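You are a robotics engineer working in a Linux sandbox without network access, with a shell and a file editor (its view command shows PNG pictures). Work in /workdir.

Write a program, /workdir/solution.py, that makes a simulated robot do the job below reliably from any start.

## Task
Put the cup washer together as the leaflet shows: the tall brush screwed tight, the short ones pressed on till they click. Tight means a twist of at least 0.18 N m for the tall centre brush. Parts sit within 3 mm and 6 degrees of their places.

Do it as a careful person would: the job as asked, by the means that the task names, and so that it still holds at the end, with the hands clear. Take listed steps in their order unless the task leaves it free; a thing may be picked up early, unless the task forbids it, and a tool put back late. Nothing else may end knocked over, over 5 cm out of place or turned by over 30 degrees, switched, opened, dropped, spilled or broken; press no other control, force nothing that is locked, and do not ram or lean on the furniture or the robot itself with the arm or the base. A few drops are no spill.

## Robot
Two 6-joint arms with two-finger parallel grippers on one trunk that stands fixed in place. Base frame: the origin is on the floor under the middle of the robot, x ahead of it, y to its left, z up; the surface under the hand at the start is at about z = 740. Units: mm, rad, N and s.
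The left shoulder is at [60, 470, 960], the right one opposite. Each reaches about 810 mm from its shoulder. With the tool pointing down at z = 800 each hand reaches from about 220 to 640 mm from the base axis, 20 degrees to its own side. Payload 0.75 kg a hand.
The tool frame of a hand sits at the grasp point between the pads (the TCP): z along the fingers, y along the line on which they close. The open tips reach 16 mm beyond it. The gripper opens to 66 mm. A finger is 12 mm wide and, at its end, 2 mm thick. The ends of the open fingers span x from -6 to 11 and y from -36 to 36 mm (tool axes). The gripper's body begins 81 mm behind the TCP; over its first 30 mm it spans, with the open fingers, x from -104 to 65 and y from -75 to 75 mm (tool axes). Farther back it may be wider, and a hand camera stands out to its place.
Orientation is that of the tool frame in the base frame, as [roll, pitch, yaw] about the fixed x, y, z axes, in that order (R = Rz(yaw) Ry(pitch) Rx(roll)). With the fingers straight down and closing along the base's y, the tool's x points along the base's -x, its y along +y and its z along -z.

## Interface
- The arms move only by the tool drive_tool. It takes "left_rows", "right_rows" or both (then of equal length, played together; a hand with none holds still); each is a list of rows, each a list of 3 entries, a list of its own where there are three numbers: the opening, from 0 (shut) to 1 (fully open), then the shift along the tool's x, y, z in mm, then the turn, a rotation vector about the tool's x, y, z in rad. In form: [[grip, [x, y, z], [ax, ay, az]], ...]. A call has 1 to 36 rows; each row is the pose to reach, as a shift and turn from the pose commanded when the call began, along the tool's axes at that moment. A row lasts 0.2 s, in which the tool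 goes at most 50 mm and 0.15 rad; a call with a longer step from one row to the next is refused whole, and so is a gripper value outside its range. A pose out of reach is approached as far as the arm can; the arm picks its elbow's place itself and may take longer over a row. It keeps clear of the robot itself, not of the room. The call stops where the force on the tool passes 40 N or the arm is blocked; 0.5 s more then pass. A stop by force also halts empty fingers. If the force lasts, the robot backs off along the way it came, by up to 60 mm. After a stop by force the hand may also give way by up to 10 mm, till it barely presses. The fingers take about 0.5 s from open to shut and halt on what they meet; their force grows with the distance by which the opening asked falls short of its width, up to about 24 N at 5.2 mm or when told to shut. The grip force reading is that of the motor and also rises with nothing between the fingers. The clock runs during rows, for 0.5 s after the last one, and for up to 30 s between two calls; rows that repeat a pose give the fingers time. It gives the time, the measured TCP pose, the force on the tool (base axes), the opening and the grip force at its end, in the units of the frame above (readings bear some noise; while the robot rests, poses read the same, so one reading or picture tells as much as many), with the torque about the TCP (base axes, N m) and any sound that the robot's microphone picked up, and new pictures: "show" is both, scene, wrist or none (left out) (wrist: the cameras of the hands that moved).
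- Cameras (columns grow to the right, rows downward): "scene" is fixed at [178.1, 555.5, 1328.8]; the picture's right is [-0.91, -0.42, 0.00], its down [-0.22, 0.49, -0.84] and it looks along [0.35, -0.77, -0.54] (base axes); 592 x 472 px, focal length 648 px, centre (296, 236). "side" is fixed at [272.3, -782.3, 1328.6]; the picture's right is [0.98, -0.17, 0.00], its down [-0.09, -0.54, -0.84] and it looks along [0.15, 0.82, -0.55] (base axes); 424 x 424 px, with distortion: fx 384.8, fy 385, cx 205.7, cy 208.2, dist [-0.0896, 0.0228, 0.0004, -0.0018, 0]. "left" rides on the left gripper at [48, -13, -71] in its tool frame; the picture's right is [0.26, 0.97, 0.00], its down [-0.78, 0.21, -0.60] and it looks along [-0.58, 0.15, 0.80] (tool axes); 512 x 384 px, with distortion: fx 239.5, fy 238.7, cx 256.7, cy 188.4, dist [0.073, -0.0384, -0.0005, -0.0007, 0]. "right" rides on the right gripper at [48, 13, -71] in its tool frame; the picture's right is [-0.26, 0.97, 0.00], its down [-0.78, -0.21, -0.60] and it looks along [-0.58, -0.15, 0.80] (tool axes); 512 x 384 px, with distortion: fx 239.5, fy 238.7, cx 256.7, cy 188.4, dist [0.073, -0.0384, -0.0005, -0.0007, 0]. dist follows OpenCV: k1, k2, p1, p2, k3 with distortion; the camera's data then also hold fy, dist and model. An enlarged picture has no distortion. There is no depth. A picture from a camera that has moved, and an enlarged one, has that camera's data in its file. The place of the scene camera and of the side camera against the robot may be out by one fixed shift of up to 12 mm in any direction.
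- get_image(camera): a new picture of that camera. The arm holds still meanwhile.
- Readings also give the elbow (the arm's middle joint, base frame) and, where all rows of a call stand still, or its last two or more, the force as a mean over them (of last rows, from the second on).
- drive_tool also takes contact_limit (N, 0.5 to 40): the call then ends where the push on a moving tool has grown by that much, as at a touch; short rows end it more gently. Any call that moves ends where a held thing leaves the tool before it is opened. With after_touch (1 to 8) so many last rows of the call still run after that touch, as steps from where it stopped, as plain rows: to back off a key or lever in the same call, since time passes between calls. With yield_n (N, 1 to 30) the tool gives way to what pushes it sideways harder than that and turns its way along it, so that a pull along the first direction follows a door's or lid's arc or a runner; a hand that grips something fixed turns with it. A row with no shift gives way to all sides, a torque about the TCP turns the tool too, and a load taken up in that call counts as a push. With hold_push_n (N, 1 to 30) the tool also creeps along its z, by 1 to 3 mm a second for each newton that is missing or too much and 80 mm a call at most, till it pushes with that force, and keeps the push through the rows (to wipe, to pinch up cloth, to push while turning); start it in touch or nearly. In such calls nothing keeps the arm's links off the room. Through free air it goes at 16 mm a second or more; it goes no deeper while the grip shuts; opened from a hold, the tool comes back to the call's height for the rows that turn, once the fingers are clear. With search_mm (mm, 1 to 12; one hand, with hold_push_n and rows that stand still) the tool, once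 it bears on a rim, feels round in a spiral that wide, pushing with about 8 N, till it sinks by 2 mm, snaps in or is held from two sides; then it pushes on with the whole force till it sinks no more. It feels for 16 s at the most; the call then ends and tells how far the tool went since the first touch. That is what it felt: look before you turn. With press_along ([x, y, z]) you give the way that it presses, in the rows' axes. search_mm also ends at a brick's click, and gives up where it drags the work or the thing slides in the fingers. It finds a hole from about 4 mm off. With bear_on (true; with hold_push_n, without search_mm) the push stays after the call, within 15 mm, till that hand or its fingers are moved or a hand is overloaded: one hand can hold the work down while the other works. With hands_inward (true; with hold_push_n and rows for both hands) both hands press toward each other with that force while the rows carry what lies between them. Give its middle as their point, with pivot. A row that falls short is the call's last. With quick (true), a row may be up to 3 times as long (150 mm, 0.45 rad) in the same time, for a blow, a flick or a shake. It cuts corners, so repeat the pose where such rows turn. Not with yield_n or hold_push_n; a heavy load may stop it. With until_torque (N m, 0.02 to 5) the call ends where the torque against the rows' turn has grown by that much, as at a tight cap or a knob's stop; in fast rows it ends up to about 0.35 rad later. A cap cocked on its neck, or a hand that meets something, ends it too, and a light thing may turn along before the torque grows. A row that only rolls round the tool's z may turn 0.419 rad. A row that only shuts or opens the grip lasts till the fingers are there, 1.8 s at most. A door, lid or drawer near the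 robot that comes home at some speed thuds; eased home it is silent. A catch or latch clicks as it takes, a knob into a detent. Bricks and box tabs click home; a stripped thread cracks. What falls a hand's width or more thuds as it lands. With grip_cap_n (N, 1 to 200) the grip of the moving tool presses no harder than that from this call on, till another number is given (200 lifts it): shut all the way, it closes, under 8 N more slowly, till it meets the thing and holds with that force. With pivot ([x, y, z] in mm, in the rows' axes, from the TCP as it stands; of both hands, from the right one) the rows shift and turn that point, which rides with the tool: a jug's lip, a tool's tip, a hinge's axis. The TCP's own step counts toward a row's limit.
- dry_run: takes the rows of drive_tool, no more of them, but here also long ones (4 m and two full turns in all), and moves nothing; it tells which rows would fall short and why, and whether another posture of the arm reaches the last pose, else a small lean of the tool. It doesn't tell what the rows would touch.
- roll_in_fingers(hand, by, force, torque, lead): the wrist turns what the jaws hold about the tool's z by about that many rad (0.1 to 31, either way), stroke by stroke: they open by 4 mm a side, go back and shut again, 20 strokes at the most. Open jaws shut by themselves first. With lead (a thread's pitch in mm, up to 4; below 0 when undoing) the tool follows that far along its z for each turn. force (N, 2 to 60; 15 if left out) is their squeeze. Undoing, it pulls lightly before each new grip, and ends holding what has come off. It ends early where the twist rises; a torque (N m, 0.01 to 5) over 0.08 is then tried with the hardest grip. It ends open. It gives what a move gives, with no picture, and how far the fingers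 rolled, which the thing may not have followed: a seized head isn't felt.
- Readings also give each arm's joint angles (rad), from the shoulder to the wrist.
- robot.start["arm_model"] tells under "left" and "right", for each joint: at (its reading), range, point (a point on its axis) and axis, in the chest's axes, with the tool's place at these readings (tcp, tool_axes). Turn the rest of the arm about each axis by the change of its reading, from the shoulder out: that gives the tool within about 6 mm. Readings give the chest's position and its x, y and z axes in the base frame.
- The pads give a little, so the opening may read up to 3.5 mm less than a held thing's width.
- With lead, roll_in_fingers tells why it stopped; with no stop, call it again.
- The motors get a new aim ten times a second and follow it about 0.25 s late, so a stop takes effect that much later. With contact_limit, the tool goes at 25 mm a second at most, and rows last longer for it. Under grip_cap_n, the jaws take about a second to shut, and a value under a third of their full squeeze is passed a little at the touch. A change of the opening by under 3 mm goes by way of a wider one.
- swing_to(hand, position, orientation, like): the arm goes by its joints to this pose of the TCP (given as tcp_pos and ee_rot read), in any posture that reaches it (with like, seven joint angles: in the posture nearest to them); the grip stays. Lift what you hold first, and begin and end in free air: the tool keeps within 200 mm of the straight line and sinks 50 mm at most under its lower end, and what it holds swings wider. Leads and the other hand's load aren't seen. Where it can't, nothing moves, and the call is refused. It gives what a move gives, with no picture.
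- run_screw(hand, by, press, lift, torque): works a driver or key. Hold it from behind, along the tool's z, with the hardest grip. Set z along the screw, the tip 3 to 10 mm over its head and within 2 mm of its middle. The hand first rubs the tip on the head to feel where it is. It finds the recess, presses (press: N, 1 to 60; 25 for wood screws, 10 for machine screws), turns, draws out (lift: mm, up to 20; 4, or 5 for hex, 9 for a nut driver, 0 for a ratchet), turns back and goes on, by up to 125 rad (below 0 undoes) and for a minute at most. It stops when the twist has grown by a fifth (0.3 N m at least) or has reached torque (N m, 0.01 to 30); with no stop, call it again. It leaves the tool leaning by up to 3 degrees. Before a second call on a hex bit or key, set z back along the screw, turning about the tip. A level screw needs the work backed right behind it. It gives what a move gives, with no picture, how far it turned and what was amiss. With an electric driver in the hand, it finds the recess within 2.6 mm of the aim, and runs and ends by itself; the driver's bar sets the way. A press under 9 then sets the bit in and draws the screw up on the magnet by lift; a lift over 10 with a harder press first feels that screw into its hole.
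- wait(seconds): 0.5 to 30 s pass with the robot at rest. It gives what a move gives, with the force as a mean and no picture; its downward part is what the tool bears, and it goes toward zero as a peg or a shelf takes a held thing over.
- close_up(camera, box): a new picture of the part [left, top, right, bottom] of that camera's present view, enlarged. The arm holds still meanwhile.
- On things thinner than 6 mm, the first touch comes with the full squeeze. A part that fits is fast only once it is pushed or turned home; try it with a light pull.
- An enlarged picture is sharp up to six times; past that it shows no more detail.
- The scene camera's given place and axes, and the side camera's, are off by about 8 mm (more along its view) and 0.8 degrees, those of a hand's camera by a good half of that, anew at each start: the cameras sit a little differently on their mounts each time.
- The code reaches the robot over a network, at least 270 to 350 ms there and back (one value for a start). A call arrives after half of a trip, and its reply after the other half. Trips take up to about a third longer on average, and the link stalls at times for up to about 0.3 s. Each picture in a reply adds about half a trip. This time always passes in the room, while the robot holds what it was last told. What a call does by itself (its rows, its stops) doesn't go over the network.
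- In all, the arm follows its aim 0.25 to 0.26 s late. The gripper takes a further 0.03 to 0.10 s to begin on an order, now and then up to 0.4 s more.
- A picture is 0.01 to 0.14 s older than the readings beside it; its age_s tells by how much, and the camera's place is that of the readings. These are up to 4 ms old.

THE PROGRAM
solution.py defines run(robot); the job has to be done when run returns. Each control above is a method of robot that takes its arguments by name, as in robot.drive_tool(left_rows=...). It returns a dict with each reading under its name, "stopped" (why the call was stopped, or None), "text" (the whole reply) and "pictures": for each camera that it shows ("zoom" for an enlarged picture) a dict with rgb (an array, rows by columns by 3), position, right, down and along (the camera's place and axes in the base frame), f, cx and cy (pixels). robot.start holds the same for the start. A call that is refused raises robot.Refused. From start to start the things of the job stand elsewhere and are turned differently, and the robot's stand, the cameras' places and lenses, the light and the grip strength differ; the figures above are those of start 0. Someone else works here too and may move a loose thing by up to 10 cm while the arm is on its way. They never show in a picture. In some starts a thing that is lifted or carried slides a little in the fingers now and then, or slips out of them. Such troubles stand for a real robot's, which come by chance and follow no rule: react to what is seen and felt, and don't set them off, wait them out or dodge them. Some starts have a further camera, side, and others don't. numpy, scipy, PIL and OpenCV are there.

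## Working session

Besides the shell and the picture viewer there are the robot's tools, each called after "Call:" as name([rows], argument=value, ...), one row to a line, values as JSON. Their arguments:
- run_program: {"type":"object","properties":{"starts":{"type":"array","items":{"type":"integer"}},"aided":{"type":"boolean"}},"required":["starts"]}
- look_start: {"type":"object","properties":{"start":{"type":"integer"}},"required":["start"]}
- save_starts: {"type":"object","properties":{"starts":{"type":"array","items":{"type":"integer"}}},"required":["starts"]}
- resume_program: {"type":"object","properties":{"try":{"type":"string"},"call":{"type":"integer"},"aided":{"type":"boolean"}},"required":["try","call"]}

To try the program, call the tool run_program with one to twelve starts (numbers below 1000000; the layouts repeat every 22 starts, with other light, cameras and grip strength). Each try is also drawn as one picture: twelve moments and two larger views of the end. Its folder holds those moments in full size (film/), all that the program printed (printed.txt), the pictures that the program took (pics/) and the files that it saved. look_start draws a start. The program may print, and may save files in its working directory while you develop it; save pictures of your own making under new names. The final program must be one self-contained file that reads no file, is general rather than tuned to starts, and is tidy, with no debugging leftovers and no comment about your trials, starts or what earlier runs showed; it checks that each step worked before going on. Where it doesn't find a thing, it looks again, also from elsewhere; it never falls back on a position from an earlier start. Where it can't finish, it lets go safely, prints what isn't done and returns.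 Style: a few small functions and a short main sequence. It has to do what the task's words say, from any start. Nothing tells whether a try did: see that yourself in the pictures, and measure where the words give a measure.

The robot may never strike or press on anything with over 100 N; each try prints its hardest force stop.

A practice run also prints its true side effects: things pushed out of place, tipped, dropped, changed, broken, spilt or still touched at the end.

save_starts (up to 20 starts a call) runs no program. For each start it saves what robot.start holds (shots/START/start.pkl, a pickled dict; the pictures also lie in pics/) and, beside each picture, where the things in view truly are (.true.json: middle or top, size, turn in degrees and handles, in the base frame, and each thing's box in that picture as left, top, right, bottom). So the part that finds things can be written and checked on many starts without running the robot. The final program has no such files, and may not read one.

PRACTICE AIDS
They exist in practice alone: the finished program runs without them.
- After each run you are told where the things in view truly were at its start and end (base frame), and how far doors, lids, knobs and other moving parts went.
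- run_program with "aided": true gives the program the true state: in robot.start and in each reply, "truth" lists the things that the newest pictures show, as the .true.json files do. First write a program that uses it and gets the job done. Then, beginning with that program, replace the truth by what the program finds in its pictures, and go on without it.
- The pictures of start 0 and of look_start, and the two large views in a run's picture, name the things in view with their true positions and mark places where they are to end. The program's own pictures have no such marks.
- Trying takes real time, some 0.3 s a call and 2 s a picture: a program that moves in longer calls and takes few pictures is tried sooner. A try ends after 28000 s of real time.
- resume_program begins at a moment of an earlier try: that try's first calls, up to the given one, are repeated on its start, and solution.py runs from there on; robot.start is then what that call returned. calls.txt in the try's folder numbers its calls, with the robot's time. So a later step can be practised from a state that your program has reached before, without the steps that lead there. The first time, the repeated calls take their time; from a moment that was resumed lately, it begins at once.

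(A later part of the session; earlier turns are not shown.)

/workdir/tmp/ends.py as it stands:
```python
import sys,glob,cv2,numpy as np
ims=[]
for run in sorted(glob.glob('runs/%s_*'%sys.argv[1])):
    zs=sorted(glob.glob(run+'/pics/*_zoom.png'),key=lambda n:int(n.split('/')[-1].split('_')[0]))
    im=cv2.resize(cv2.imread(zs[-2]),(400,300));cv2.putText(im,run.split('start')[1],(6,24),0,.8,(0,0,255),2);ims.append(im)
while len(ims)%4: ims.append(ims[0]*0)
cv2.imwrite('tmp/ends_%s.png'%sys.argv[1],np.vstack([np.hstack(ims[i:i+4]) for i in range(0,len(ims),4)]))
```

View /workdir/tmp/ends_031.png

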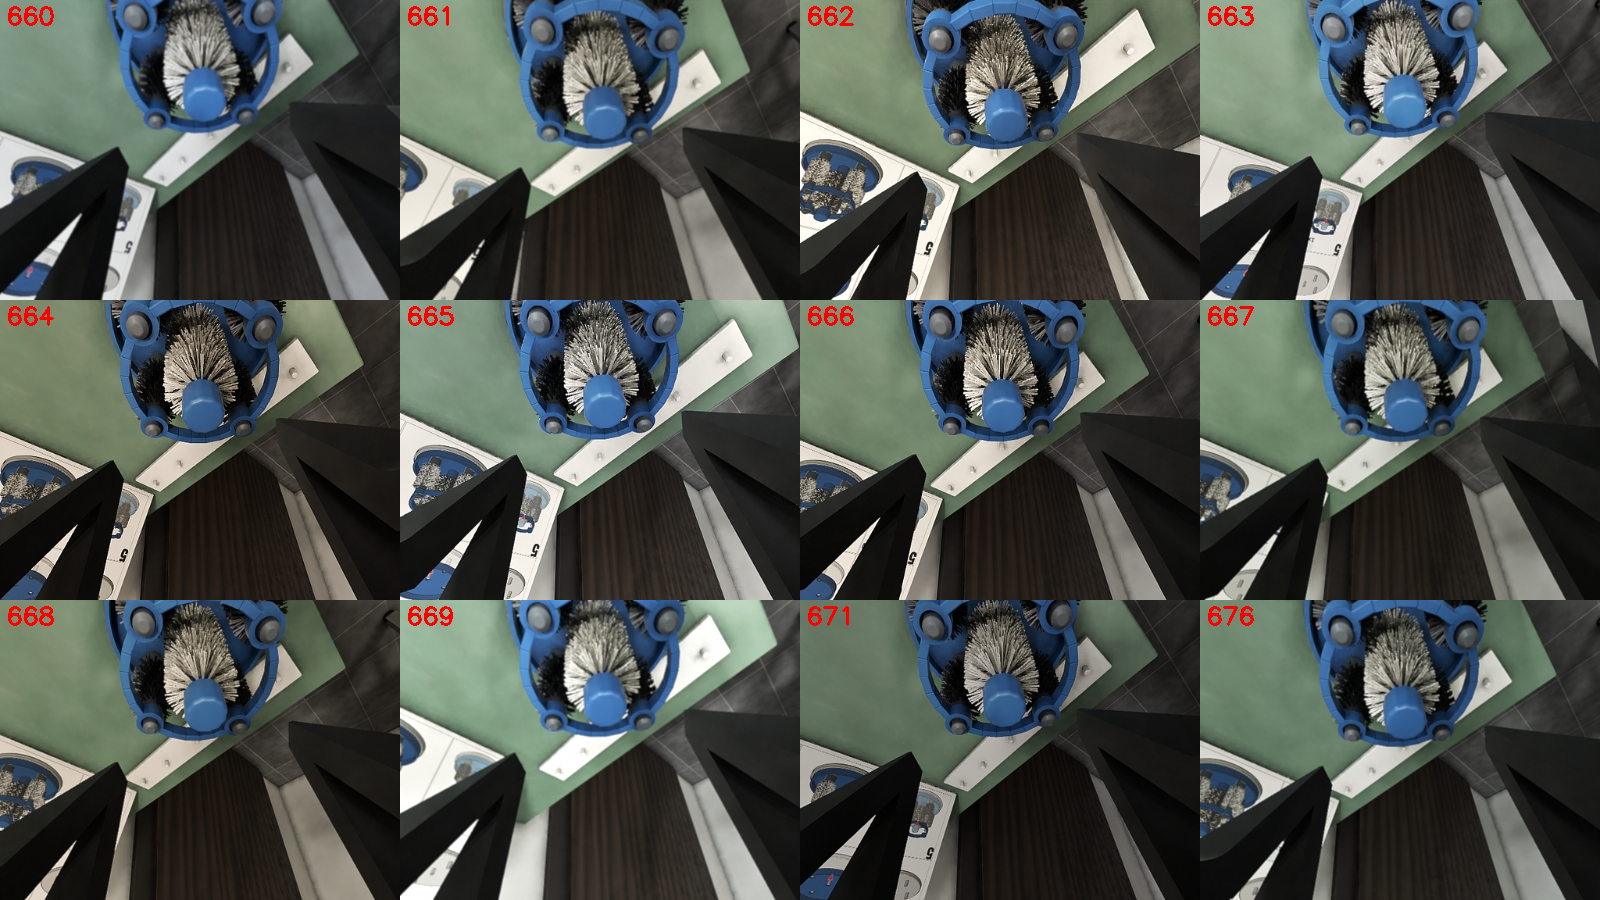

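View /workdir/runs/031_start662/film.png

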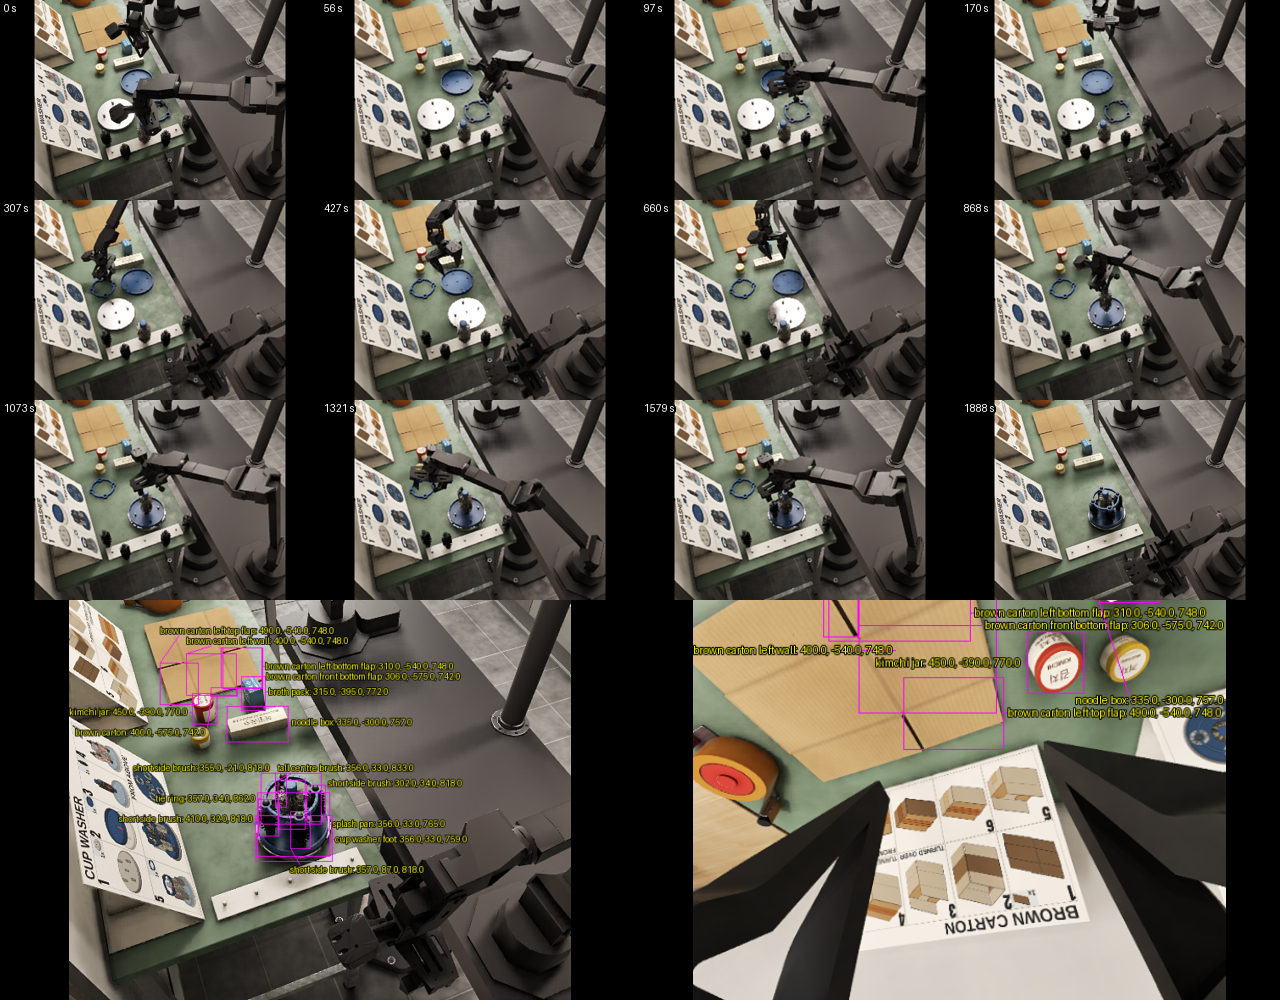

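Call:
run_program(starts=[773,779,670,672,673,674,675,677,678,679,680,681], aided=false)

```text
start 773: the program ran to its end; ended at 1608 s after 679 calls; force stops 0; side effects: none; picture: runs/032_start773/film.png
truly, at the start (base frame, mm): cup washer foot middle [535.0, -115.0, 759.0], turned -90.0 degrees; splash pan middle [363.0, -245.0, 749.0], turned -79.0 degrees; tie ring middle [358.0, -65.0, 746.0], turned -45.0 degrees; tall centre brush middle [460.0, 60.0, 821.0], turned 90.0 degrees; short side brush middle [288.0, 106.0, 798.0], turned -157.0 degrees; short side brush middle [386.0, 60.0, 806.0], turned 90.0 degrees; short side brush middle [537.0, 40.0, 806.0], turned -122.0 degrees; short side brush middle [592.0, 105.0, 798.0], turned -23.0 degrees; noodle box middle [385.0, -400.0, 757.0], turned -2.0 degrees; brush rack middle [460.0, 60.0, 750.0], turned -90.0 degrees; mustard tub middle [535.0, -400.0, 760.0], turned -90.0 degrees; broth pack middle [365.0, -495.0, 772.0], turned -84.0 degrees; kimchi jar middle [500.0, -490.0, 770.0], turned -90.0 degrees; cup washer leaflet middle [744.0, -111.0, 873.0], turned -90.0 degrees
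truly, at the end (base frame, mm): cup washer foot middle [344.0, -66.0, 759.0], turned -92.0 degrees; splash pan middle [343.0, -67.0, 765.0], turned -92.0 degrees; tie ring middle [345.0, -66.0, 862.0], turned 178.0 degrees; tall centre brush middle [344.0, -66.0, 833.0], turned 46.0 degrees; short side brush middle [342.0, -120.0, 818.0], turned 155.0 degrees; short side brush middle [398.0, -69.0, 818.0], turned -160.0 degrees; short side brush middle [290.0, -64.0, 818.0], turned -126.0 degrees; short side brush middle [346.0, -12.0, 818.0], turned -49.0 degrees; broth pack middle [365.0, -495.0, 772.0], turned -84.0 degrees; noodle box middle [385.0, -400.0, 757.0], turned -2.0 degrees; kimchi jar middle [500.0, -490.0, 770.0], turned -90.0 degrees; brown carton left bottom flap middle [360.0, -640.0, 748.0], turned to 0.0 degrees (shut 90.0, open 0.0); mustard tub middle [535.0, -400.0, 760.0], turned -90.0 degrees; brown carton left wall middle [450.0, -640.0, 748.0], turned to 2.0 degrees (shut 90.0, open 0.0); brown carton front bottom flap middle [356.0, -675.0, 742.0], turned to 0.0 degrees (shut 90.0, open 0.0); brown carton middle [450.0, -675.0, 742.0], turned -90.0 degrees
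truly, parts that move: brown carton left bottom flap turns from 90 (shut) to 0 (open) degrees: 0 at the start, 0 to 0 on the way, 0 at the end; brown carton left wall turns from 90 (shut) to 0 (open) degrees: 2 at the start, 2 to 2 on the way, 2 at the end; brown carton front bottom flap turns from 90 (shut) to 0 (open) degrees: 0 at the start, 0 to 0 on the way, 0 at the end; brown carton left top flap turns from 90 (shut) to 0 (open) degrees: 0 at the start, 0 to 0 on the way, 0 at the end; brown carton front top flap turns from 90 (shut) to 0 (open) degrees: 0 at the start, 0 to 0 on the way, 0 at the end
Mishap: the tie ring is not where it should be
The cup washer is put together.

start 779: the program ran to its end; ended at 1355 s after 606 calls; force stops 0; side effects: none; picture: runs/032_start779/film.png
truly, at the start (base frame, mm): cup washer foot middle [526.0, -33.0, 759.0], turned -92.0 degrees; splash pan middle [375.0, -140.0, 749.0], turned -78.0 degrees; tie ring middle [348.0, 40.0, 746.0], turned -1.0 degrees; tall centre brush middle [499.0, 172.0, 821.0], turned 94.0 degrees; short side brush middle [292.0, 200.0, 798.0], turned -67.0 degrees; short side brush middle [401.0, 180.0, 806.0], turned -41.0 degrees; short side brush middle [515.0, 94.0, 798.0], turned 173.0 degrees; short side brush middle [713.0, 179.0, 798.0], turned 48.0 degrees; noodle box middle [385.0, -300.0, 757.0], turned -2.0 degrees; brush rack middle [460.0, 160.0, 750.0], turned -90.0 degrees; mustard tub middle [535.0, -300.0, 760.0], turned -90.0 degrees; broth pack middle [365.0, -395.0, 772.0], turned -84.0 degrees; kimchi jar middle [500.0, -390.0, 770.0], turned -90.0 degrees; cup washer leaflet middle [729.0, -108.0, 873.0], turned -91.0 degrees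; brown carton left bottom flap middle [360.0, -540.0, 748.0], turned to 0.0 degrees (shut 90.0, open 0.0); brown carton left wall middle [450.0, -540.0, 748.0], turned to 2.0 degrees (shut 90.0, open 0.0)
truly, at the end (base frame, mm): cup washer foot middle [348.0, 32.0, 759.0], turned -95.0 degrees; splash pan middle [347.0, 31.0, 765.0], turned -95.0 degrees; tie ring middle [348.0, 33.0, 862.0], turned -5.0 degrees; tall centre brush middle [348.0, 32.0, 833.0], turned 64.0 degrees; short side brush middle [401.0, 27.0, 818.0], turned -51.0 degrees; short side brush middle [343.0, -22.0, 818.0], turned -89.0 degrees; short side brush middle [294.0, 36.0, 818.0], turned -171.0 degrees; short side brush middle [352.0, 85.0, 818.0], turned -46.0 degrees; broth pack middle [365.0, -395.0, 772.0], turned -84.0 degrees; brown carton left bottom flap middle [360.0, -540.0, 748.0], turned to 0.0 degrees (shut 90.0, open 0.0); brown carton left wall middle [450.0, -540.0, 748.0], turned to 2.0 degrees (shut 90.0, open 0.0); brown carton front bottom flap middle [356.0, -575.0, 742.0], turned to 0.0 degrees (shut 90.0, open 0.0); kimchi jar middle [500.0, -390.0, 770.0], turned -90.0 degrees; brown carton middle [450.0, -575.0, 742.0], turned -90.0 degrees; noodle box middle [385.0, -300.0, 757.0], turned -2.0 degrees; brown carton left top flap middle [540.0, -540.0, 748.0], turned to 0.0 degrees (shut 90.0, open 0.0)
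truly, parts that move: brown carton left bottom flap turns from 90 (shut) to 0 (open) degrees: 0 at the start, 0 to 0 on the way, 0 at the end; brown carton left wall turns from 90 (shut) to 0 (open) degrees: 2 at the start, 2 to 2 on the way, 2 at the end; brown carton front bottom flap turns from 90 (shut) to 0 (open) degrees: 0 at the start, 0 to 0 on the way, 0 at the end; brown carton left top flap turns from 90 (shut) to 0 (open) degrees: 0 at the start, 0 to 0 on the way, 0 at the end; brown carton front top flap turns from 90 (shut) to 0 (open) degrees: 0 at the start, 0 to 0 on the way, 0 at the end
The cup washer is put together.

start 670: the program ran to its end; ended at 1313 s after 571 calls; force stops 0; side effects: none; picture: runs/032_start670/film.png
truly, at the start (base frame, mm): cup washer foot middle [535.0, -115.0, 759.0], turned -90.0 degrees; splash pan middle [330.0, -273.0, 749.0], turned -1.0 degrees; tie ring middle [358.0, -65.0, 746.0], turned -45.0 degrees; tall centre brush middle [460.0, 60.0, 821.0], turned 90.0 degrees; short side brush middle [318.0, 60.0, 806.0], turned 90.0 degrees; short side brush middle [386.0, 60.0, 806.0], turned 90.0 degrees; short side brush middle [531.0, 104.0, 798.0], turned -60.0 degrees; short side brush middle [526.0, 7.0, 798.0], turned -16.0 degrees; brush rack middle [460.0, 60.0, 750.0], turned -90.0 degrees; noodle box middle [385.0, -400.0, 757.0], turned -2.0 degrees; mustard tub middle [535.0, -400.0, 760.0], turned -90.0 degrees; broth pack middle [365.0, -495.0, 772.0], turned -84.0 degrees
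truly, at the end (base frame, mm): cup washer foot middle [347.0, -64.0, 759.0], turned -92.0 degrees; splash pan middle [347.0, -64.0, 765.0], turned -92.0 degrees; tie ring middle [347.0, -65.0, 862.0], turned 179.0 degrees; tall centre brush middle [347.0, -64.0, 833.0], turned 30.0 degrees; short side brush middle [401.0, -66.0, 818.0], turned 22.0 degrees; short side brush middle [345.0, -118.0, 818.0], turned 88.0 degrees; short side brush middle [293.0, -63.0, 818.0], turned -39.0 degrees; short side brush middle [348.0, -10.0, 818.0], turned -40.0 degrees; broth pack middle [365.0, -495.0, 772.0], turned -84.0 degrees; noodle box middle [385.0, -400.0, 757.0], turned -2.0 degrees; kimchi jar middle [500.0, -490.0, 770.0], turned -90.0 degrees; brown carton left bottom flap middle [360.0, -640.0, 748.0], turned to 0.0 degrees (shut 90.0, open 0.0); brown carton left wall middle [450.0, -640.0, 748.0], turned to 2.0 degrees (shut 90.0, open 0.0); mustard tub middle [535.0, -400.0, 760.0], turned -90.0 degrees; brown carton front bottom flap middle [356.0, -675.0, 742.0], turned to 0.0 degrees (shut 90.0, open 0.0); brown carton middle [450.0, -675.0, 742.0], turned -90.0 degrees
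truly, parts that move: brown carton left bottom flap turns from 90 (shut) to 0 (open) degrees: 0 at the start, 0 to 0 on the way, 0 at the end; brown carton left wall turns from 90 (shut) to 0 (open) degrees: 2 at the start, 2 to 2 on the way, 2 at the end; brown carton front bottom flap turns from 90 (shut) to 0 (open) degrees: 0 at the start, 0 to 0 on the way, 0 at the end; brown carton left top flap turns from 90 (shut) to 0 (open) degrees: 0 at the start, 0 to 0 on the way, 0 at the end; brown carton front top flap turns from 90 (shut) to 0 (open) degrees: 0 at the start, 0 to 0 on the way, 0 at the end
The cup washer is put together.

start 672: the program ran to its end; ended at 1266 s after 562 calls; force stops 0; side effects: none; picture: runs/032_start672/film.png
truly, at the start (base frame, mm): cup washer foot middle [535.0, -15.0, 759.0], turned -90.0 degrees; splash pan middle [368.0, -139.0, 749.0], turned -81.0 degrees; tie ring middle [358.0, 35.0, 746.0], turned -45.0 degrees; tall centre brush middle [460.0, 160.0, 821.0], turned 90.0 degrees; short side brush middle [318.0, 160.0, 806.0], turned 90.0 degrees; short side brush middle [386.0, 160.0, 806.0], turned 90.0 degrees; short side brush middle [534.0, 160.0, 806.0], turned 90.0 degrees; short side brush middle [602.0, 160.0, 806.0], turned 90.0 degrees; brush rack middle [460.0, 160.0, 750.0], turned -90.0 degrees; noodle box middle [385.0, -300.0, 757.0], turned -2.0 degrees; mustard tub middle [535.0, -300.0, 760.0], turned -90.0 degrees; broth pack middle [365.0, -395.0, 772.0], turned -84.0 degrees; kimchi jar middle [500.0, -390.0, 770.0], turned -90.0 degrees; cup washer leaflet middle [741.0, -25.0, 873.0], turned -91.0 degrees
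truly, at the end (base frame, mm): cup washer foot middle [351.0, 37.0, 759.0], turned -91.0 degrees; splash pan middle [351.0, 36.0, 765.0], turned -91.0 degrees; tie ring middle [351.0, 37.0, 862.0], turned -1.0 degrees; tall centre brush middle [351.0, 37.0, 833.0], turned 45.0 degrees; short side brush middle [350.0, -17.0, 818.0], turned 44.0 degrees; short side brush middle [405.0, 36.0, 818.0], turned 134.0 degrees; short side brush middle [297.0, 38.0, 818.0], turned 111.0 degrees; short side brush middle [352.0, 91.0, 818.0], turned 44.0 degrees; broth pack middle [365.0, -395.0, 772.0], turned -84.0 degrees; brown carton left bottom flap middle [360.0, -540.0, 748.0], turned to 0.0 degrees (shut 90.0, open 0.0); brown carton left wall middle [450.0, -540.0, 748.0], turned to 2.0 degrees (shut 90.0, open 0.0); brown carton front bottom flap middle [356.0, -575.0, 742.0], turned to 0.0 degrees (shut 90.0, open 0.0); kimchi jar middle [500.0, -390.0, 770.0], turned -90.0 degrees; brown carton middle [450.0, -575.0, 742.0], turned -90.0 degrees; noodle box middle [385.0, -300.0, 757.0], turned -2.0 degrees; brown carton left top flap middle [540.0, -540.0, 748.0], turned to 0.0 degrees (shut 90.0, open 0.0)
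truly, parts that move: brown carton left bottom flap turns from 90 (shut) to 0 (open) degrees: 0 at the start, 0 to 0 on the way, 0 at the end; brown carton left wall turns from 90 (shut) to 0 (open) degrees: 2 at the start, 2 to 2 on the way, 2 at the end; brown carton front bottom flap turns from 90 (shut) to 0 (open) degrees: 0 at the start, 0 to 0 on the way, 0 at the end; brown carton left top flap turns from 90 (shut) to 0 (open) degrees: 0 at the start, 0 to 0 on the way, 0 at the end; brown carton front top flap turns from 90 (shut) to 0 (open) degrees: 0 at the start, 0 to 0 on the way, 0 at the end
The cup washer is put together.

start 673: the program ran to its end; ended at 1286 s after 557 calls; force stops 0; side effects: none; picture: runs/032_start673/film.png
truly, at the start (base frame, mm): cup washer foot middle [472.0, -93.0, 759.0], turned -80.0 degrees; splash pan middle [325.0, -190.0, 749.0], turned -78.0 degrees; tie ring middle [273.0, 14.0, 746.0], turned -91.0 degrees; tall centre brush middle [398.0, 127.0, 821.0], turned 89.0 degrees; short side brush middle [275.0, 152.0, 806.0], turned -57.0 degrees; short side brush middle [324.0, 129.0, 806.0], turned 89.0 degrees; short side brush middle [542.0, 60.0, 798.0], turned 130.0 degrees; short side brush middle [540.0, 125.0, 806.0], turned 89.0 degrees; brush rack middle [398.0, 127.0, 750.0], turned -91.0 degrees; noodle box middle [335.0, -350.0, 757.0], turned -2.0 degrees; mustard tub middle [485.0, -350.0, 760.0], turned -90.0 degrees; cup washer leaflet middle [690.0, -113.0, 873.0], turned -90.0 degrees; broth pack middle [315.0, -445.0, 772.0], turned -84.0 degrees; kimchi jar middle [450.0, -440.0, 770.0], turned -90.0 degrees
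truly, at the end (base frame, mm): cup washer foot middle [322.0, 5.0, 759.0], turned -78.0 degrees; splash pan middle [321.0, 5.0, 765.0], turned -78.0 degrees; tie ring middle [322.0, 6.0, 862.0], turned 102.0 degrees; tall centre brush middle [322.0, 5.0, 833.0], turned 56.0 degrees; short side brush middle [375.0, 16.0, 818.0], turned 2.0 degrees; short side brush middle [333.0, -48.0, 818.0], turned 57.0 degrees; short side brush middle [311.0, 58.0, 818.0], turned 119.0 degrees; short side brush middle [269.0, -7.0, 818.0], turned 123.0 degrees; broth pack middle [315.0, -445.0, 772.0], turned -84.0 degrees; kimchi jar middle [450.0, -440.0, 770.0], turned -90.0 degrees; brown carton left wall middle [400.0, -590.0, 748.0], turned to 2.0 degrees (shut 90.0, open 0.0); brown carton left bottom flap middle [310.0, -590.0, 748.0], turned to 0.0 degrees (shut 90.0, open 0.0); noodle box middle [335.0, -350.0, 757.0], turned -2.0 degrees; brown carton middle [400.0, -625.0, 742.0], turned -90.0 degrees; brown carton front bottom flap middle [306.0, -625.0, 742.0], turned to 0.0 degrees (shut 90.0, open 0.0); brown carton left top flap middle [490.0, -590.0, 748.0], turned to 0.0 degrees (shut 90.0, open 0.0)
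truly, parts that move: brown carton left wall turns from 90 (shut) to 0 (open) degrees: 2 at the start, 2 to 2 on the way, 2 at the end; brown carton left bottom flap turns from 90 (shut) to 0 (open) degrees: 0 at the start, 0 to 0 on the way, 0 at the end; brown carton front bottom flap turns from 90 (shut) to 0 (open) degrees: 0 at the start, 0 to 0 on the way, 0 at the end; brown carton left top flap turns from 90 (shut) to 0 (open) degrees: 0 at the start, 0 to 0 on the way, 0 at the end; brown carton front top flap turns from 90 (shut) to 0 (open) degrees: 0 at the start, 0 to 0 on the way, 0 at the end
The cup washer is put together.

start 674: the program ran to its end; ended at 1327 s after 566 calls; force stops 0; side effects: none; picture: runs/032_start674/film.png
truly, at the start (base frame, mm): cup washer foot middle [540.0, 49.0, 759.0], turned -87.0 degrees; splash pan middle [381.0, -98.0, 749.0], turned -80.0 degrees; tie ring middle [358.0, 85.0, 746.0], turned -45.0 degrees; tall centre brush middle [460.0, 210.0, 821.0], turned 90.0 degrees; short side brush middle [318.0, 210.0, 806.0], turned 90.0 degrees; short side brush middle [387.0, 257.0, 798.0], turned -88.0 degrees; short side brush middle [535.0, 233.0, 806.0], turned 117.0 degrees; short side brush middle [602.0, 210.0, 806.0], turned 90.0 degrees; brush rack middle [460.0, 210.0, 750.0], turned -90.0 degrees; noodle box middle [385.0, -250.0, 757.0], turned -2.0 degrees; broth pack middle [365.0, -345.0, 772.0], turned -84.0 degrees
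truly, at the end (base frame, mm): cup washer foot middle [396.0, 64.0, 759.0], turned -92.0 degrees; splash pan middle [395.0, 64.0, 765.0], turned 178.0 degrees; tie ring middle [396.0, 64.0, 862.0], turned -3.0 degrees; tall centre brush middle [396.0, 64.0, 833.0], turned 29.0 degrees; short side brush middle [394.0, 10.0, 818.0], turned 42.0 degrees; short side brush middle [450.0, 62.0, 818.0], turned -23.0 degrees; short side brush middle [342.0, 66.0, 818.0], turned 142.0 degrees; short side brush middle [398.0, 118.0, 818.0], turned 42.0 degrees; brown carton left bottom flap middle [360.0, -490.0, 748.0], turned to 0.0 degrees (shut 90.0, open 0.0); brown carton front bottom flap middle [356.0, -525.0, 742.0], turned to 0.0 degrees (shut 90.0, open 0.0); brown carton left wall middle [450.0, -490.0, 748.0], turned to 2.0 degrees (shut 90.0, open 0.0); broth pack middle [365.0, -345.0, 772.0], turned -84.0 degrees; brown carton middle [450.0, -525.0, 742.0], turned -90.0 degrees; kimchi jar middle [500.0, -340.0, 770.0], turned -90.0 degrees; brown carton left top flap middle [540.0, -490.0, 748.0], turned to 0.0 degrees (shut 90.0, open 0.0); brown carton back bottom flap middle [356.0, -675.0, 751.0], turned to 0.0 degrees (shut 90.0, open 0.0)
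truly, parts that move: brown carton left bottom flap turns from 90 (shut) to 0 (open) degrees: 0 at the start, 0 to 0 on the way, 0 at the end; brown carton front bottom flap turns from 90 (shut) to 0 (open) degrees: 0 at the start, 0 to 0 on the way, 0 at the end; brown carton left wall turns from 90 (shut) to 0 (open) degrees: 2 at the start, 2 to 2 on the way, 2 at the end; brown carton left top flap turns from 90 (shut) to 0 (open) degrees: 0 at the start, 0 to 0 on the way, 0 at the end; brown carton back bottom flap turns from 90 (shut) to 0 (open) degrees: 0 at the start, 0 to 0 on the way, 0 at the end; brown carton back wall turns from 90 (shut) to 0 (open) degrees: 178 at the start, 178 to 178 on the way, 178 at the end; brown carton front top flap turns from 90 (shut) to 0 (open) degrees: 0 at the start, 0 to 0 on the way, 0 at the end; brown carton back top flap turns from 90 (shut) to 0 (open) degrees: 0 at the start, 0 to 0 on the way, 0 at the end
The cup washer is put together.

start 675: the program ran to its end; ended at 1320 s after 578 calls; force stops 0; side effects: none; picture: runs/032_start675/film.png
truly, at the start (base frame, mm): cup washer foot middle [545.0, -80.0, 759.0], turned -89.0 degrees; splash pan middle [374.0, -201.0, 749.0], turned -84.0 degrees; tie ring middle [358.0, -15.0, 746.0], turned -45.0 degrees; tall centre brush middle [460.0, 110.0, 821.0], turned 90.0 degrees; short side brush middle [276.0, 142.0, 798.0], turned -21.0 degrees; short side brush middle [386.0, 110.0, 806.0], turned 90.0 degrees; short side brush middle [534.0, 110.0, 806.0], turned 90.0 degrees; short side brush middle [602.0, 110.0, 806.0], turned 90.0 degrees; noodle box middle [385.0, -350.0, 757.0], turned -2.0 degrees; brush rack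 middle [460.0, 110.0, 750.0], turned -90.0 degrees; mustard tub middle [535.0, -350.0, 760.0], turned -90.0 degrees; broth pack middle [365.0, -445.0, 772.0], turned -84.0 degrees; kimchi jar middle [500.0, -440.0, 770.0], turned -90.0 degrees; cup washer leaflet middle [745.0, -85.0, 873.0], turned -90.0 degrees
truly, at the end (base frame, mm): cup washer foot middle [349.0, -13.0, 759.0], turned -91.0 degrees; splash pan middle [349.0, -13.0, 765.0], turned 179.0 degrees; tie ring middle [349.0, -14.0, 862.0], turned -91.0 degrees; tall centre brush middle [349.0, -13.0, 833.0], turned 33.0 degrees; short side brush middle [295.0, -13.0, 818.0], turned -21.0 degrees; short side brush middle [348.0, -67.0, 818.0], turned 45.0 degrees; short side brush middle [403.0, -14.0, 818.0], turned 91.0 degrees; short side brush middle [350.0, 41.0, 818.0], turned 70.0 degrees; broth pack middle [365.0, -445.0, 772.0], turned -84.0 degrees; brown carton left bottom flap middle [360.0, -590.0, 748.0], turned to 0.0 degrees (shut 90.0, open 0.0); kimchi jar middle [500.0, -440.0, 770.0], turned -90.0 degrees; noodle box middle [385.0, -350.0, 757.0], turned -2.0 degrees; brown carton left wall middle [450.0, -590.0, 748.0], turned to 2.0 degrees (shut 90.0, open 0.0); brown carton front bottom flap middle [356.0, -625.0, 742.0], turned to 0.0 degrees (shut 90.0, open 0.0); brown carton middle [450.0, -625.0, 742.0], turned -90.0 degrees; brown carton left top flap middle [540.0, -590.0, 748.0], turned to 0.0 degrees (shut 90.0, open 0.0)
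truly, parts that move: brown carton left bottom flap turns from 90 (shut) to 0 (open) degrees: 0 at the start, 0 to 0 on the way, 0 at the end; brown carton left wall turns from 90 (shut) to 0 (open) degrees: 2 at the start, 2 to 2 on the way, 2 at the end; brown carton front bottom flap turns from 90 (shut) to 0 (open) degrees: 0 at the start, 0 to 0 on the way, 0 at the end; brown carton left top flap turns from 90 (shut) to 0 (open) degrees: 0 at the start, 0 to 0 on the way, 0 at the end; brown carton front top flap turns from 90 (shut) to 0 (open) degrees: 0 at the start, 0 to 0 on the way, 0 at the end
The cup washer is put together.

start 677: the program ran to its end; ended at 1300 s after 568 calls; force stops 0; side effects: none; picture: runs/032_start677/film.png
truly, at the start (base frame, mm): cup washer foot middle [535.0, 35.0, 759.0], turned -90.0 degrees; splash pan middle [384.0, -89.0, 749.0], turned -85.0 degrees; tie ring middle [358.0, 85.0, 746.0], turned -45.0 degrees; tall centre brush middle [460.0, 210.0, 821.0], turned 90.0 degrees; short side brush middle [318.0, 210.0, 806.0], turned 90.0 degrees; short side brush middle [386.0, 210.0, 806.0], turned 90.0 degrees; short side brush middle [538.0, 167.0, 798.0], turned 0.0 degrees; short side brush middle [598.0, 189.0, 806.0], turned -95.0 degrees; brush rack middle [460.0, 210.0, 750.0], turned -90.0 degrees; noodle box middle [385.0, -250.0, 757.0], turned -2.0 degrees; broth pack middle [365.0, -345.0, 772.0], turned -84.0 degrees; mustard tub middle [535.0, -250.0, 760.0], turned -90.0 degrees
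truly, at the end (base frame, mm): cup washer foot middle [372.0, 85.0, 759.0], turned -96.0 degrees; splash pan middle [372.0, 84.0, 765.0], turned -96.0 degrees; tie ring middle [372.0, 86.0, 862.0], turned -6.0 degrees; tall centre brush middle [372.0, 85.0, 833.0], turned 41.0 degrees; short side brush middle [426.0, 79.0, 818.0], turned 129.0 degrees; short side brush middle [367.0, 31.0, 818.0], turned 39.0 degrees; short side brush middle [318.0, 91.0, 818.0], turned 63.0 degrees; short side brush middle [378.0, 139.0, 818.0], turned -124.0 degrees; brown carton left bottom flap middle [360.0, -490.0, 748.0], turned to 0.0 degrees (shut 90.0, open 0.0); brown carton front bottom flap middle [356.0, -525.0, 742.0], turned to 0.0 degrees (shut 90.0, open 0.0); broth pack middle [365.0, -345.0, 772.0], turned -84.0 degrees; brown carton left wall middle [450.0, -490.0, 748.0], turned to 2.0 degrees (shut 90.0, open 0.0); brown carton middle [450.0, -525.0, 742.0], turned -90.0 degrees; kimchi jar middle [500.0, -340.0, 770.0], turned -90.0 degrees; brown carton left top flap middle [540.0, -490.0, 748.0], turned to 0.0 degrees (shut 90.0, open 0.0); brown carton back bottom flap middle [356.0, -675.0, 751.0], turned to 0.0 degrees (shut 90.0, open 0.0)
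truly, parts that move: brown carton left bottom flap turns from 90 (shut) to 0 (open) degrees: 0 at the start, 0 to 0 on the way, 0 at the end; brown carton front bottom flap turns from 90 (shut) to 0 (open) degrees: 0 at the start, 0 to 0 on the way, 0 at the end; brown carton left wall turns from 90 (shut) to 0 (open) degrees: 2 at the start, 2 to 2 on the way, 2 at the end; brown carton back bottom flap turns from 90 (shut) to 0 (open) degrees: 0 at the start, 0 to 0 on the way, 0 at the end; brown carton left top flap turns from 90 (shut) to 0 (open) degrees: 0 at the start, 0 to 0 on the way, 0 at the end; brown carton back wall turns from 90 (shut) to 0 (open) degrees: 178 at the start, 178 to 178 on the way, 178 at the end; brown carton front top flap turns from 90 (shut) to 0 (open) degrees: 0 at the start, 0 to 0 on the way, 0 at the end; brown carton back top flap turns from 90 (shut) to 0 (open) degrees: 0 at the start, 0 to 0 on the way, 0 at the end
The cup washer is put together.

start 678: the program ran to its end; ended at 1679 s after 703 calls; force stops 0; side effects: none; picture: runs/032_start678/film.png
truly, at the start (base frame, mm): cup washer foot middle [585.0, 35.0, 759.0], turned -90.0 degrees; splash pan middle [425.0, -90.0, 749.0], turned -78.0 degrees; tie ring middle [408.0, 85.0, 746.0], turned -45.0 degrees; tall centre brush middle [510.0, 210.0, 821.0], turned 90.0 degrees; short side brush middle [343.0, 257.0, 798.0], turned 43.0 degrees; short side brush middle [436.0, 210.0, 806.0], turned 90.0 degrees; short side brush middle [576.0, 236.0, 806.0], turned 175.0 degrees; short side brush middle [664.0, 225.0, 806.0], turned 89.0 degrees; brush rack middle [510.0, 210.0, 750.0], turned -90.0 degrees; noodle box middle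 [435.0, -250.0, 757.0], turned -2.0 degrees; broth pack middle [415.0, -345.0, 772.0], turned -84.0 degrees; mustard tub middle [585.0, -250.0, 760.0], turned -90.0 degrees; kimchi jar middle [550.0, -340.0, 770.0], turned -90.0 degrees
truly, at the end (base frame, mm): cup washer foot middle [390.0, 68.0, 759.0], turned -99.0 degrees; splash pan middle [390.0, 68.0, 765.0], turned 82.0 degrees; tie ring middle [390.0, 67.0, 862.0], turned -9.0 degrees; tall centre brush middle [390.0, 68.0, 833.0], turned 39.0 degrees; short side brush middle [398.0, 122.0, 818.0], turned 11.0 degrees; short side brush middle [444.0, 60.0, 818.0], turned 96.0 degrees; short side brush middle [382.0, 15.0, 818.0], turned 93.0 degrees; short side brush middle [337.0, 76.0, 818.0], turned 55.0 degrees; brown carton left bottom flap middle [410.0, -490.0, 748.0], turned to 0.0 degrees (shut 90.0, open 0.0); brown carton front bottom flap middle [406.0, -525.0, 742.0], turned to 0.0 degrees (shut 90.0, open 0.0); broth pack middle [415.0, -345.0, 772.0], turned -84.0 degrees; brown carton left wall middle [500.0, -490.0, 748.0], turned to 2.0 degrees (shut 90.0, open 0.0); brown carton back bottom flap middle [406.0, -675.0, 751.0], turned to 0.0 degrees (shut 90.0, open 0.0); kimchi jar middle [550.0, -340.0, 770.0], turned -90.0 degrees; brown carton back wall middle [500.0, -675.0, 751.0], turned to 178.0 degrees (shut 90.0, open 0.0); brown carton left top flap middle [590.0, -490.0, 748.0], turned to 0.0 degrees (shut 90.0, open 0.0)
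truly, parts that move: brown carton left bottom flap turns from 90 (shut) to 0 (open) degrees: 0 at the start, 0 to 0 on the way, 0 at the end; brown carton front bottom flap turns from 90 (shut) to 0 (open) degrees: 0 at the start, 0 to 0 on the way, 0 at the end; brown carton left wall turns from 90 (shut) to 0 (open) degrees: 2 at the start, 2 to 2 on the way, 2 at the end; brown carton left top flap turns from 90 (shut) to 0 (open) degrees: 0 at the start, 0 to 0 on the way, 0 at the end; brown carton back wall turns from 90 (shut) to 0 (open) degrees: 178 at the start, 178 to 178 on the way, 178 at the end; brown carton back bottom flap turns from 90 (shut) to 0 (open) degrees: 0 at the start, 0 to 0 on the way, 0 at the end; brown carton front top flap turns from 90 (shut) to 0 (open) degrees: 0 at the start, 0 to 0 on the way, 0 at the end
Mishap: the splash pan is not where it should be
The cup washer is put together.

start 679: the program ran to its end; ended at 1271 s after 570 calls; force stops 0; side effects: none; picture: runs/032_start679/film.png
truly, at the start (base frame, mm): cup washer foot middle [535.0, -15.0, 759.0], turned -90.0 degrees; splash pan middle [383.0, -149.0, 749.0], turned -74.0 degrees; tie ring middle [358.0, 35.0, 746.0], turned -45.0 degrees; tall centre brush middle [460.0, 160.0, 821.0], turned 90.0 degrees; short side brush middle [302.0, 168.0, 806.0], turned -36.0 degrees; short side brush middle [386.0, 160.0, 806.0], turned 90.0 degrees; short side brush middle [534.0, 160.0, 806.0], turned 90.0 degrees; short side brush middle [595.0, 185.0, 806.0], turned 53.0 degrees; brush rack middle [460.0, 160.0, 750.0], turned -90.0 degrees; noodle box middle [385.0, -300.0, 757.0], turned -2.0 degrees; broth pack middle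 [365.0, -395.0, 772.0], turned -84.0 degrees
truly, at the end (base frame, mm): cup washer foot middle [355.0, 32.0, 759.0], turned -93.0 degrees; splash pan middle [355.0, 31.0, 765.0], turned 177.0 degrees; tie ring middle [355.0, 31.0, 862.0], turned -3.0 degrees; tall centre brush middle [355.0, 32.0, 833.0], turned 63.0 degrees; short side brush middle [352.0, -22.0, 818.0], turned -84.0 degrees; short side brush middle [409.0, 29.0, 818.0], turned 132.0 degrees; short side brush middle [301.0, 35.0, 818.0], turned 109.0 degrees; short side brush middle [357.0, 86.0, 818.0], turned 5.0 degrees; broth pack middle [365.0, -395.0, 772.0], turned -84.0 degrees; brown carton left bottom flap middle [360.0, -540.0, 748.0], turned to 0.0 degrees (shut 90.0, open 0.0); brown carton left wall middle [450.0, -540.0, 748.0], turned to 2.0 degrees (shut 90.0, open 0.0); brown carton front bottom flap middle [356.0, -575.0, 742.0], turned to 0.0 degrees (shut 90.0, open 0.0); kimchi jar middle [500.0, -390.0, 770.0], turned -90.0 degrees; brown carton middle [450.0, -575.0, 742.0], turned -90.0 degrees; noodle box middle [385.0, -300.0, 757.0], turned -2.0 degrees; brown carton left top flap middle [540.0, -540.0, 748.0], turned to 0.0 degrees (shut 90.0, open 0.0)
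truly, parts that move: brown carton left bottom flap turns from 90 (shut) to 0 (open) degrees: 0 at the start, 0 to 0 on the way, 0 at the end; brown carton left wall turns from 90 (shut) to 0 (open) degrees: 2 at the start, 2 to 2 on the way, 2 at the end; brown carton front bottom flap turns from 90 (shut) to 0 (open) degrees: 0 at the start, 0 to 0 on the way, 0 at the end; brown carton left top flap turns from 90 (shut) to 0 (open) degrees: 0 at the start, 0 to 0 on the way, 0 at the end; brown carton front top flap turns from 90 (shut) to 0 (open) degrees: 0 at the start, 0 to 0 on the way, 0 at the end; brown carton back bottom flap turns from 90 (shut) to 0 (open) degrees: 0 at the start, 0 to 0 on the way, 0 at the end
The cup washer is put together.

start 680: the program ran to its end; ended at 1677 s after 706 calls; force stops 0; side effects: none; picture: runs/032_start680/film.png
truly, at the start (base frame, mm): cup washer foot middle [535.0, -115.0, 759.0], turned -90.0 degrees; splash pan middle [377.0, -258.0, 749.0], turned -77.0 degrees; tie ring middle [358.0, -65.0, 746.0], turned -45.0 degrees; tall centre brush middle [460.0, 60.0, 821.0], turned 90.0 degrees; short side brush middle [276.0, 70.0, 798.0], turned -41.0 degrees; short side brush middle [386.0, 60.0, 806.0], turned 90.0 degrees; short side brush middle [534.0, 60.0, 806.0], turned 90.0 degrees; short side brush middle [602.0, 60.0, 806.0], turned 90.0 degrees; brush rack middle [460.0, 60.0, 750.0], turned -90.0 degrees; noodle box middle [385.0, -400.0, 757.0], turned -2.0 degrees; mustard tub middle [535.0, -400.0, 760.0], turned -90.0 degrees; broth pack middle [365.0, -495.0, 772.0], turned -84.0 degrees; kimchi jar middle [500.0, -490.0, 770.0], turned -90.0 degrees
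truly, at the end (base frame, mm): cup washer foot middle [335.0, -60.0, 759.0], turned -88.0 degrees; splash pan middle [335.0, -60.0, 765.0], turned -89.0 degrees; tie ring middle [336.0, -61.0, 862.0], turned -88.0 degrees; tall centre brush middle [335.0, -60.0, 833.0], turned 34.0 degrees; short side brush middle [389.0, -59.0, 818.0], turned 145.0 degrees; short side brush middle [337.0, -114.0, 818.0], turned 96.0 degrees; short side brush middle [281.0, -62.0, 818.0], turned 136.0 degrees; short side brush middle [334.0, -6.0, 818.0], turned 47.0 degrees; broth pack middle [365.0, -495.0, 772.0], turned -84.0 degrees; noodle box middle [385.0, -400.0, 757.0], turned -2.0 degrees; kimchi jar middle [500.0, -490.0, 770.0], turned -90.0 degrees; brown carton left bottom flap middle [360.0, -640.0, 748.0], turned to 0.0 degrees (shut 90.0, open 0.0); brown carton left wall middle [450.0, -640.0, 748.0], turned to 2.0 degrees (shut 90.0, open 0.0); mustard tub middle [535.0, -400.0, 760.0], turned -90.0 degrees; brown carton front bottom flap middle [356.0, -675.0, 742.0], turned to 0.0 degrees (shut 90.0, open 0.0); brown carton middle [450.0, -675.0, 742.0], turned -90.0 degrees
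truly, parts that move: brown carton left bottom flap turns from 90 (shut) to 0 (open) degrees: 0 at the start, 0 to 0 on the way, 0 at the end; brown carton left wall turns from 90 (shut) to 0 (open) degrees: 2 at the start, 2 to 2 on the way, 2 at the end; brown carton front bottom flap turns from 90 (shut) to 0 (open) degrees: 0 at the start, 0 to 0 on the way, 0 at the end; brown carton left top flap turns from 90 (shut) to 0 (open) degrees: 0 at the start, 0 to 0 on the way, 0 at the end; brown carton front top flap turns from 90 (shut) to 0 (open) degrees: 0 at the start, 0 to 0 on the way, 0 at the end
Mishap: stopped in row 11 (right hand): the held thing left the tool; the commanded pose is now the measured one
The cup washer is put together.

start 681: the program ran to its end; ended at 1659 s after 685 calls; force stops 0; side effects: none; picture: runs/032_start681/film.png
truly, at the start (base frame, mm): cup washer foot middle [535.0, -15.0, 759.0], turned -90.0 degrees; splash pan middle [384.0, -152.0, 749.0], turned -90.0 degrees; tie ring middle [358.0, 35.0, 746.0], turned -45.0 degrees; tall centre brush middle [415.0, 170.0, 821.0], turned -84.0 degrees; short side brush middle [321.0, 206.0, 798.0], turned 67.0 degrees; short side brush middle [548.0, -186.0, 798.0], turned -137.0 degrees; short side brush middle [568.0, 205.0, 798.0], turned -11.0 degrees; short side brush middle [605.0, 115.0, 798.0], turned 45.0 degrees; brush rack middle [460.0, 160.0, 750.0], turned -90.0 degrees; noodle box middle [385.0, -300.0, 757.0], turned -2.0 degrees
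truly, at the end (base frame, mm): cup washer foot middle [349.0, 37.0, 759.0], turned -89.0 degrees; splash pan middle [350.0, 37.0, 765.0], turned -179.0 degrees; tie ring middle [350.0, 37.0, 862.0], turned -89.0 degrees; tall centre brush middle [349.0, 37.0, 833.0], turned -138.0 degrees; short side brush middle [350.0, -17.0, 818.0], turned 1.0 degrees; short side brush middle [348.0, 91.0, 818.0], turned -93.0 degrees; short side brush middle [403.0, 38.0, 818.0], turned 35.0 degrees; short side brush middle [295.0, 36.0, 818.0], turned 23.0 degrees; broth pack middle [365.0, -395.0, 772.0], turned -84.0 degrees; brown carton left bottom flap middle [360.0, -540.0, 748.0], turned to 0.0 degrees (shut 90.0, open 0.0); brown carton front bottom flap middle [356.0, -575.0, 742.0], turned to 0.0 degrees (shut 90.0, open 0.0); brown carton left wall middle [450.0, -540.0, 748.0], turned to 2.0 degrees (shut 90.0, open 0.0); kimchi jar middle [500.0, -390.0, 770.0], turned -90.0 degrees; brown carton middle [450.0, -575.0, 742.0], turned -90.0 degrees; noodle box middle [385.0, -300.0, 757.0], turned -2.0 degrees; brown carton left top flap middle [540.0, -540.0, 748.0], turned to 0.0 degrees (shut 90.0, open 0.0)
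truly, parts that move: brown carton left bottom flap turns from 90 (shut) to 0 (open) degrees: 0 at the start, 0 to 0 on the way, 0 at the end; brown carton left wall turns from 90 (shut) to 0 (open) degrees: 2 at the start, 2 to 2 on the way, 2 at the end; brown carton front bottom flap turns from 90 (shut) to 0 (open) degrees: 0 at the start, 0 to 0 on the way, 0 at the end; brown carton left top flap turns from 90 (shut) to 0 (open) degrees: 0 at the start, 0 to 0 on the way, 0 at the end; brown carton front top flap turns from 90 (shut) to 0 (open) degrees: 0 at the start, 0 to 0 on the way, 0 at the end
Mishap: the foot is not where it should be
The cup washer is put together.
```

```bash
cd /workdir && python tmp/ends.py 032; grep -n "left the tool" runs/032_start680/calls.txt runs/031_start662/calls.txt | cut -c1-250; head -5 runs/032_start680/calls.txt | cut -c1-200; cat runs/032_start680/printed.txt
```

```text
1 1.8 s swing_to
2 3.7 s swing_to
3 5.3 s drive_tool
4 6.3 s swing_to
5 7.6 s drive_tool
Mishap: stopped in row 11 (right hand): the held thing left the tool; the commanded pose is now the measured one
The cup washer is put together.
```

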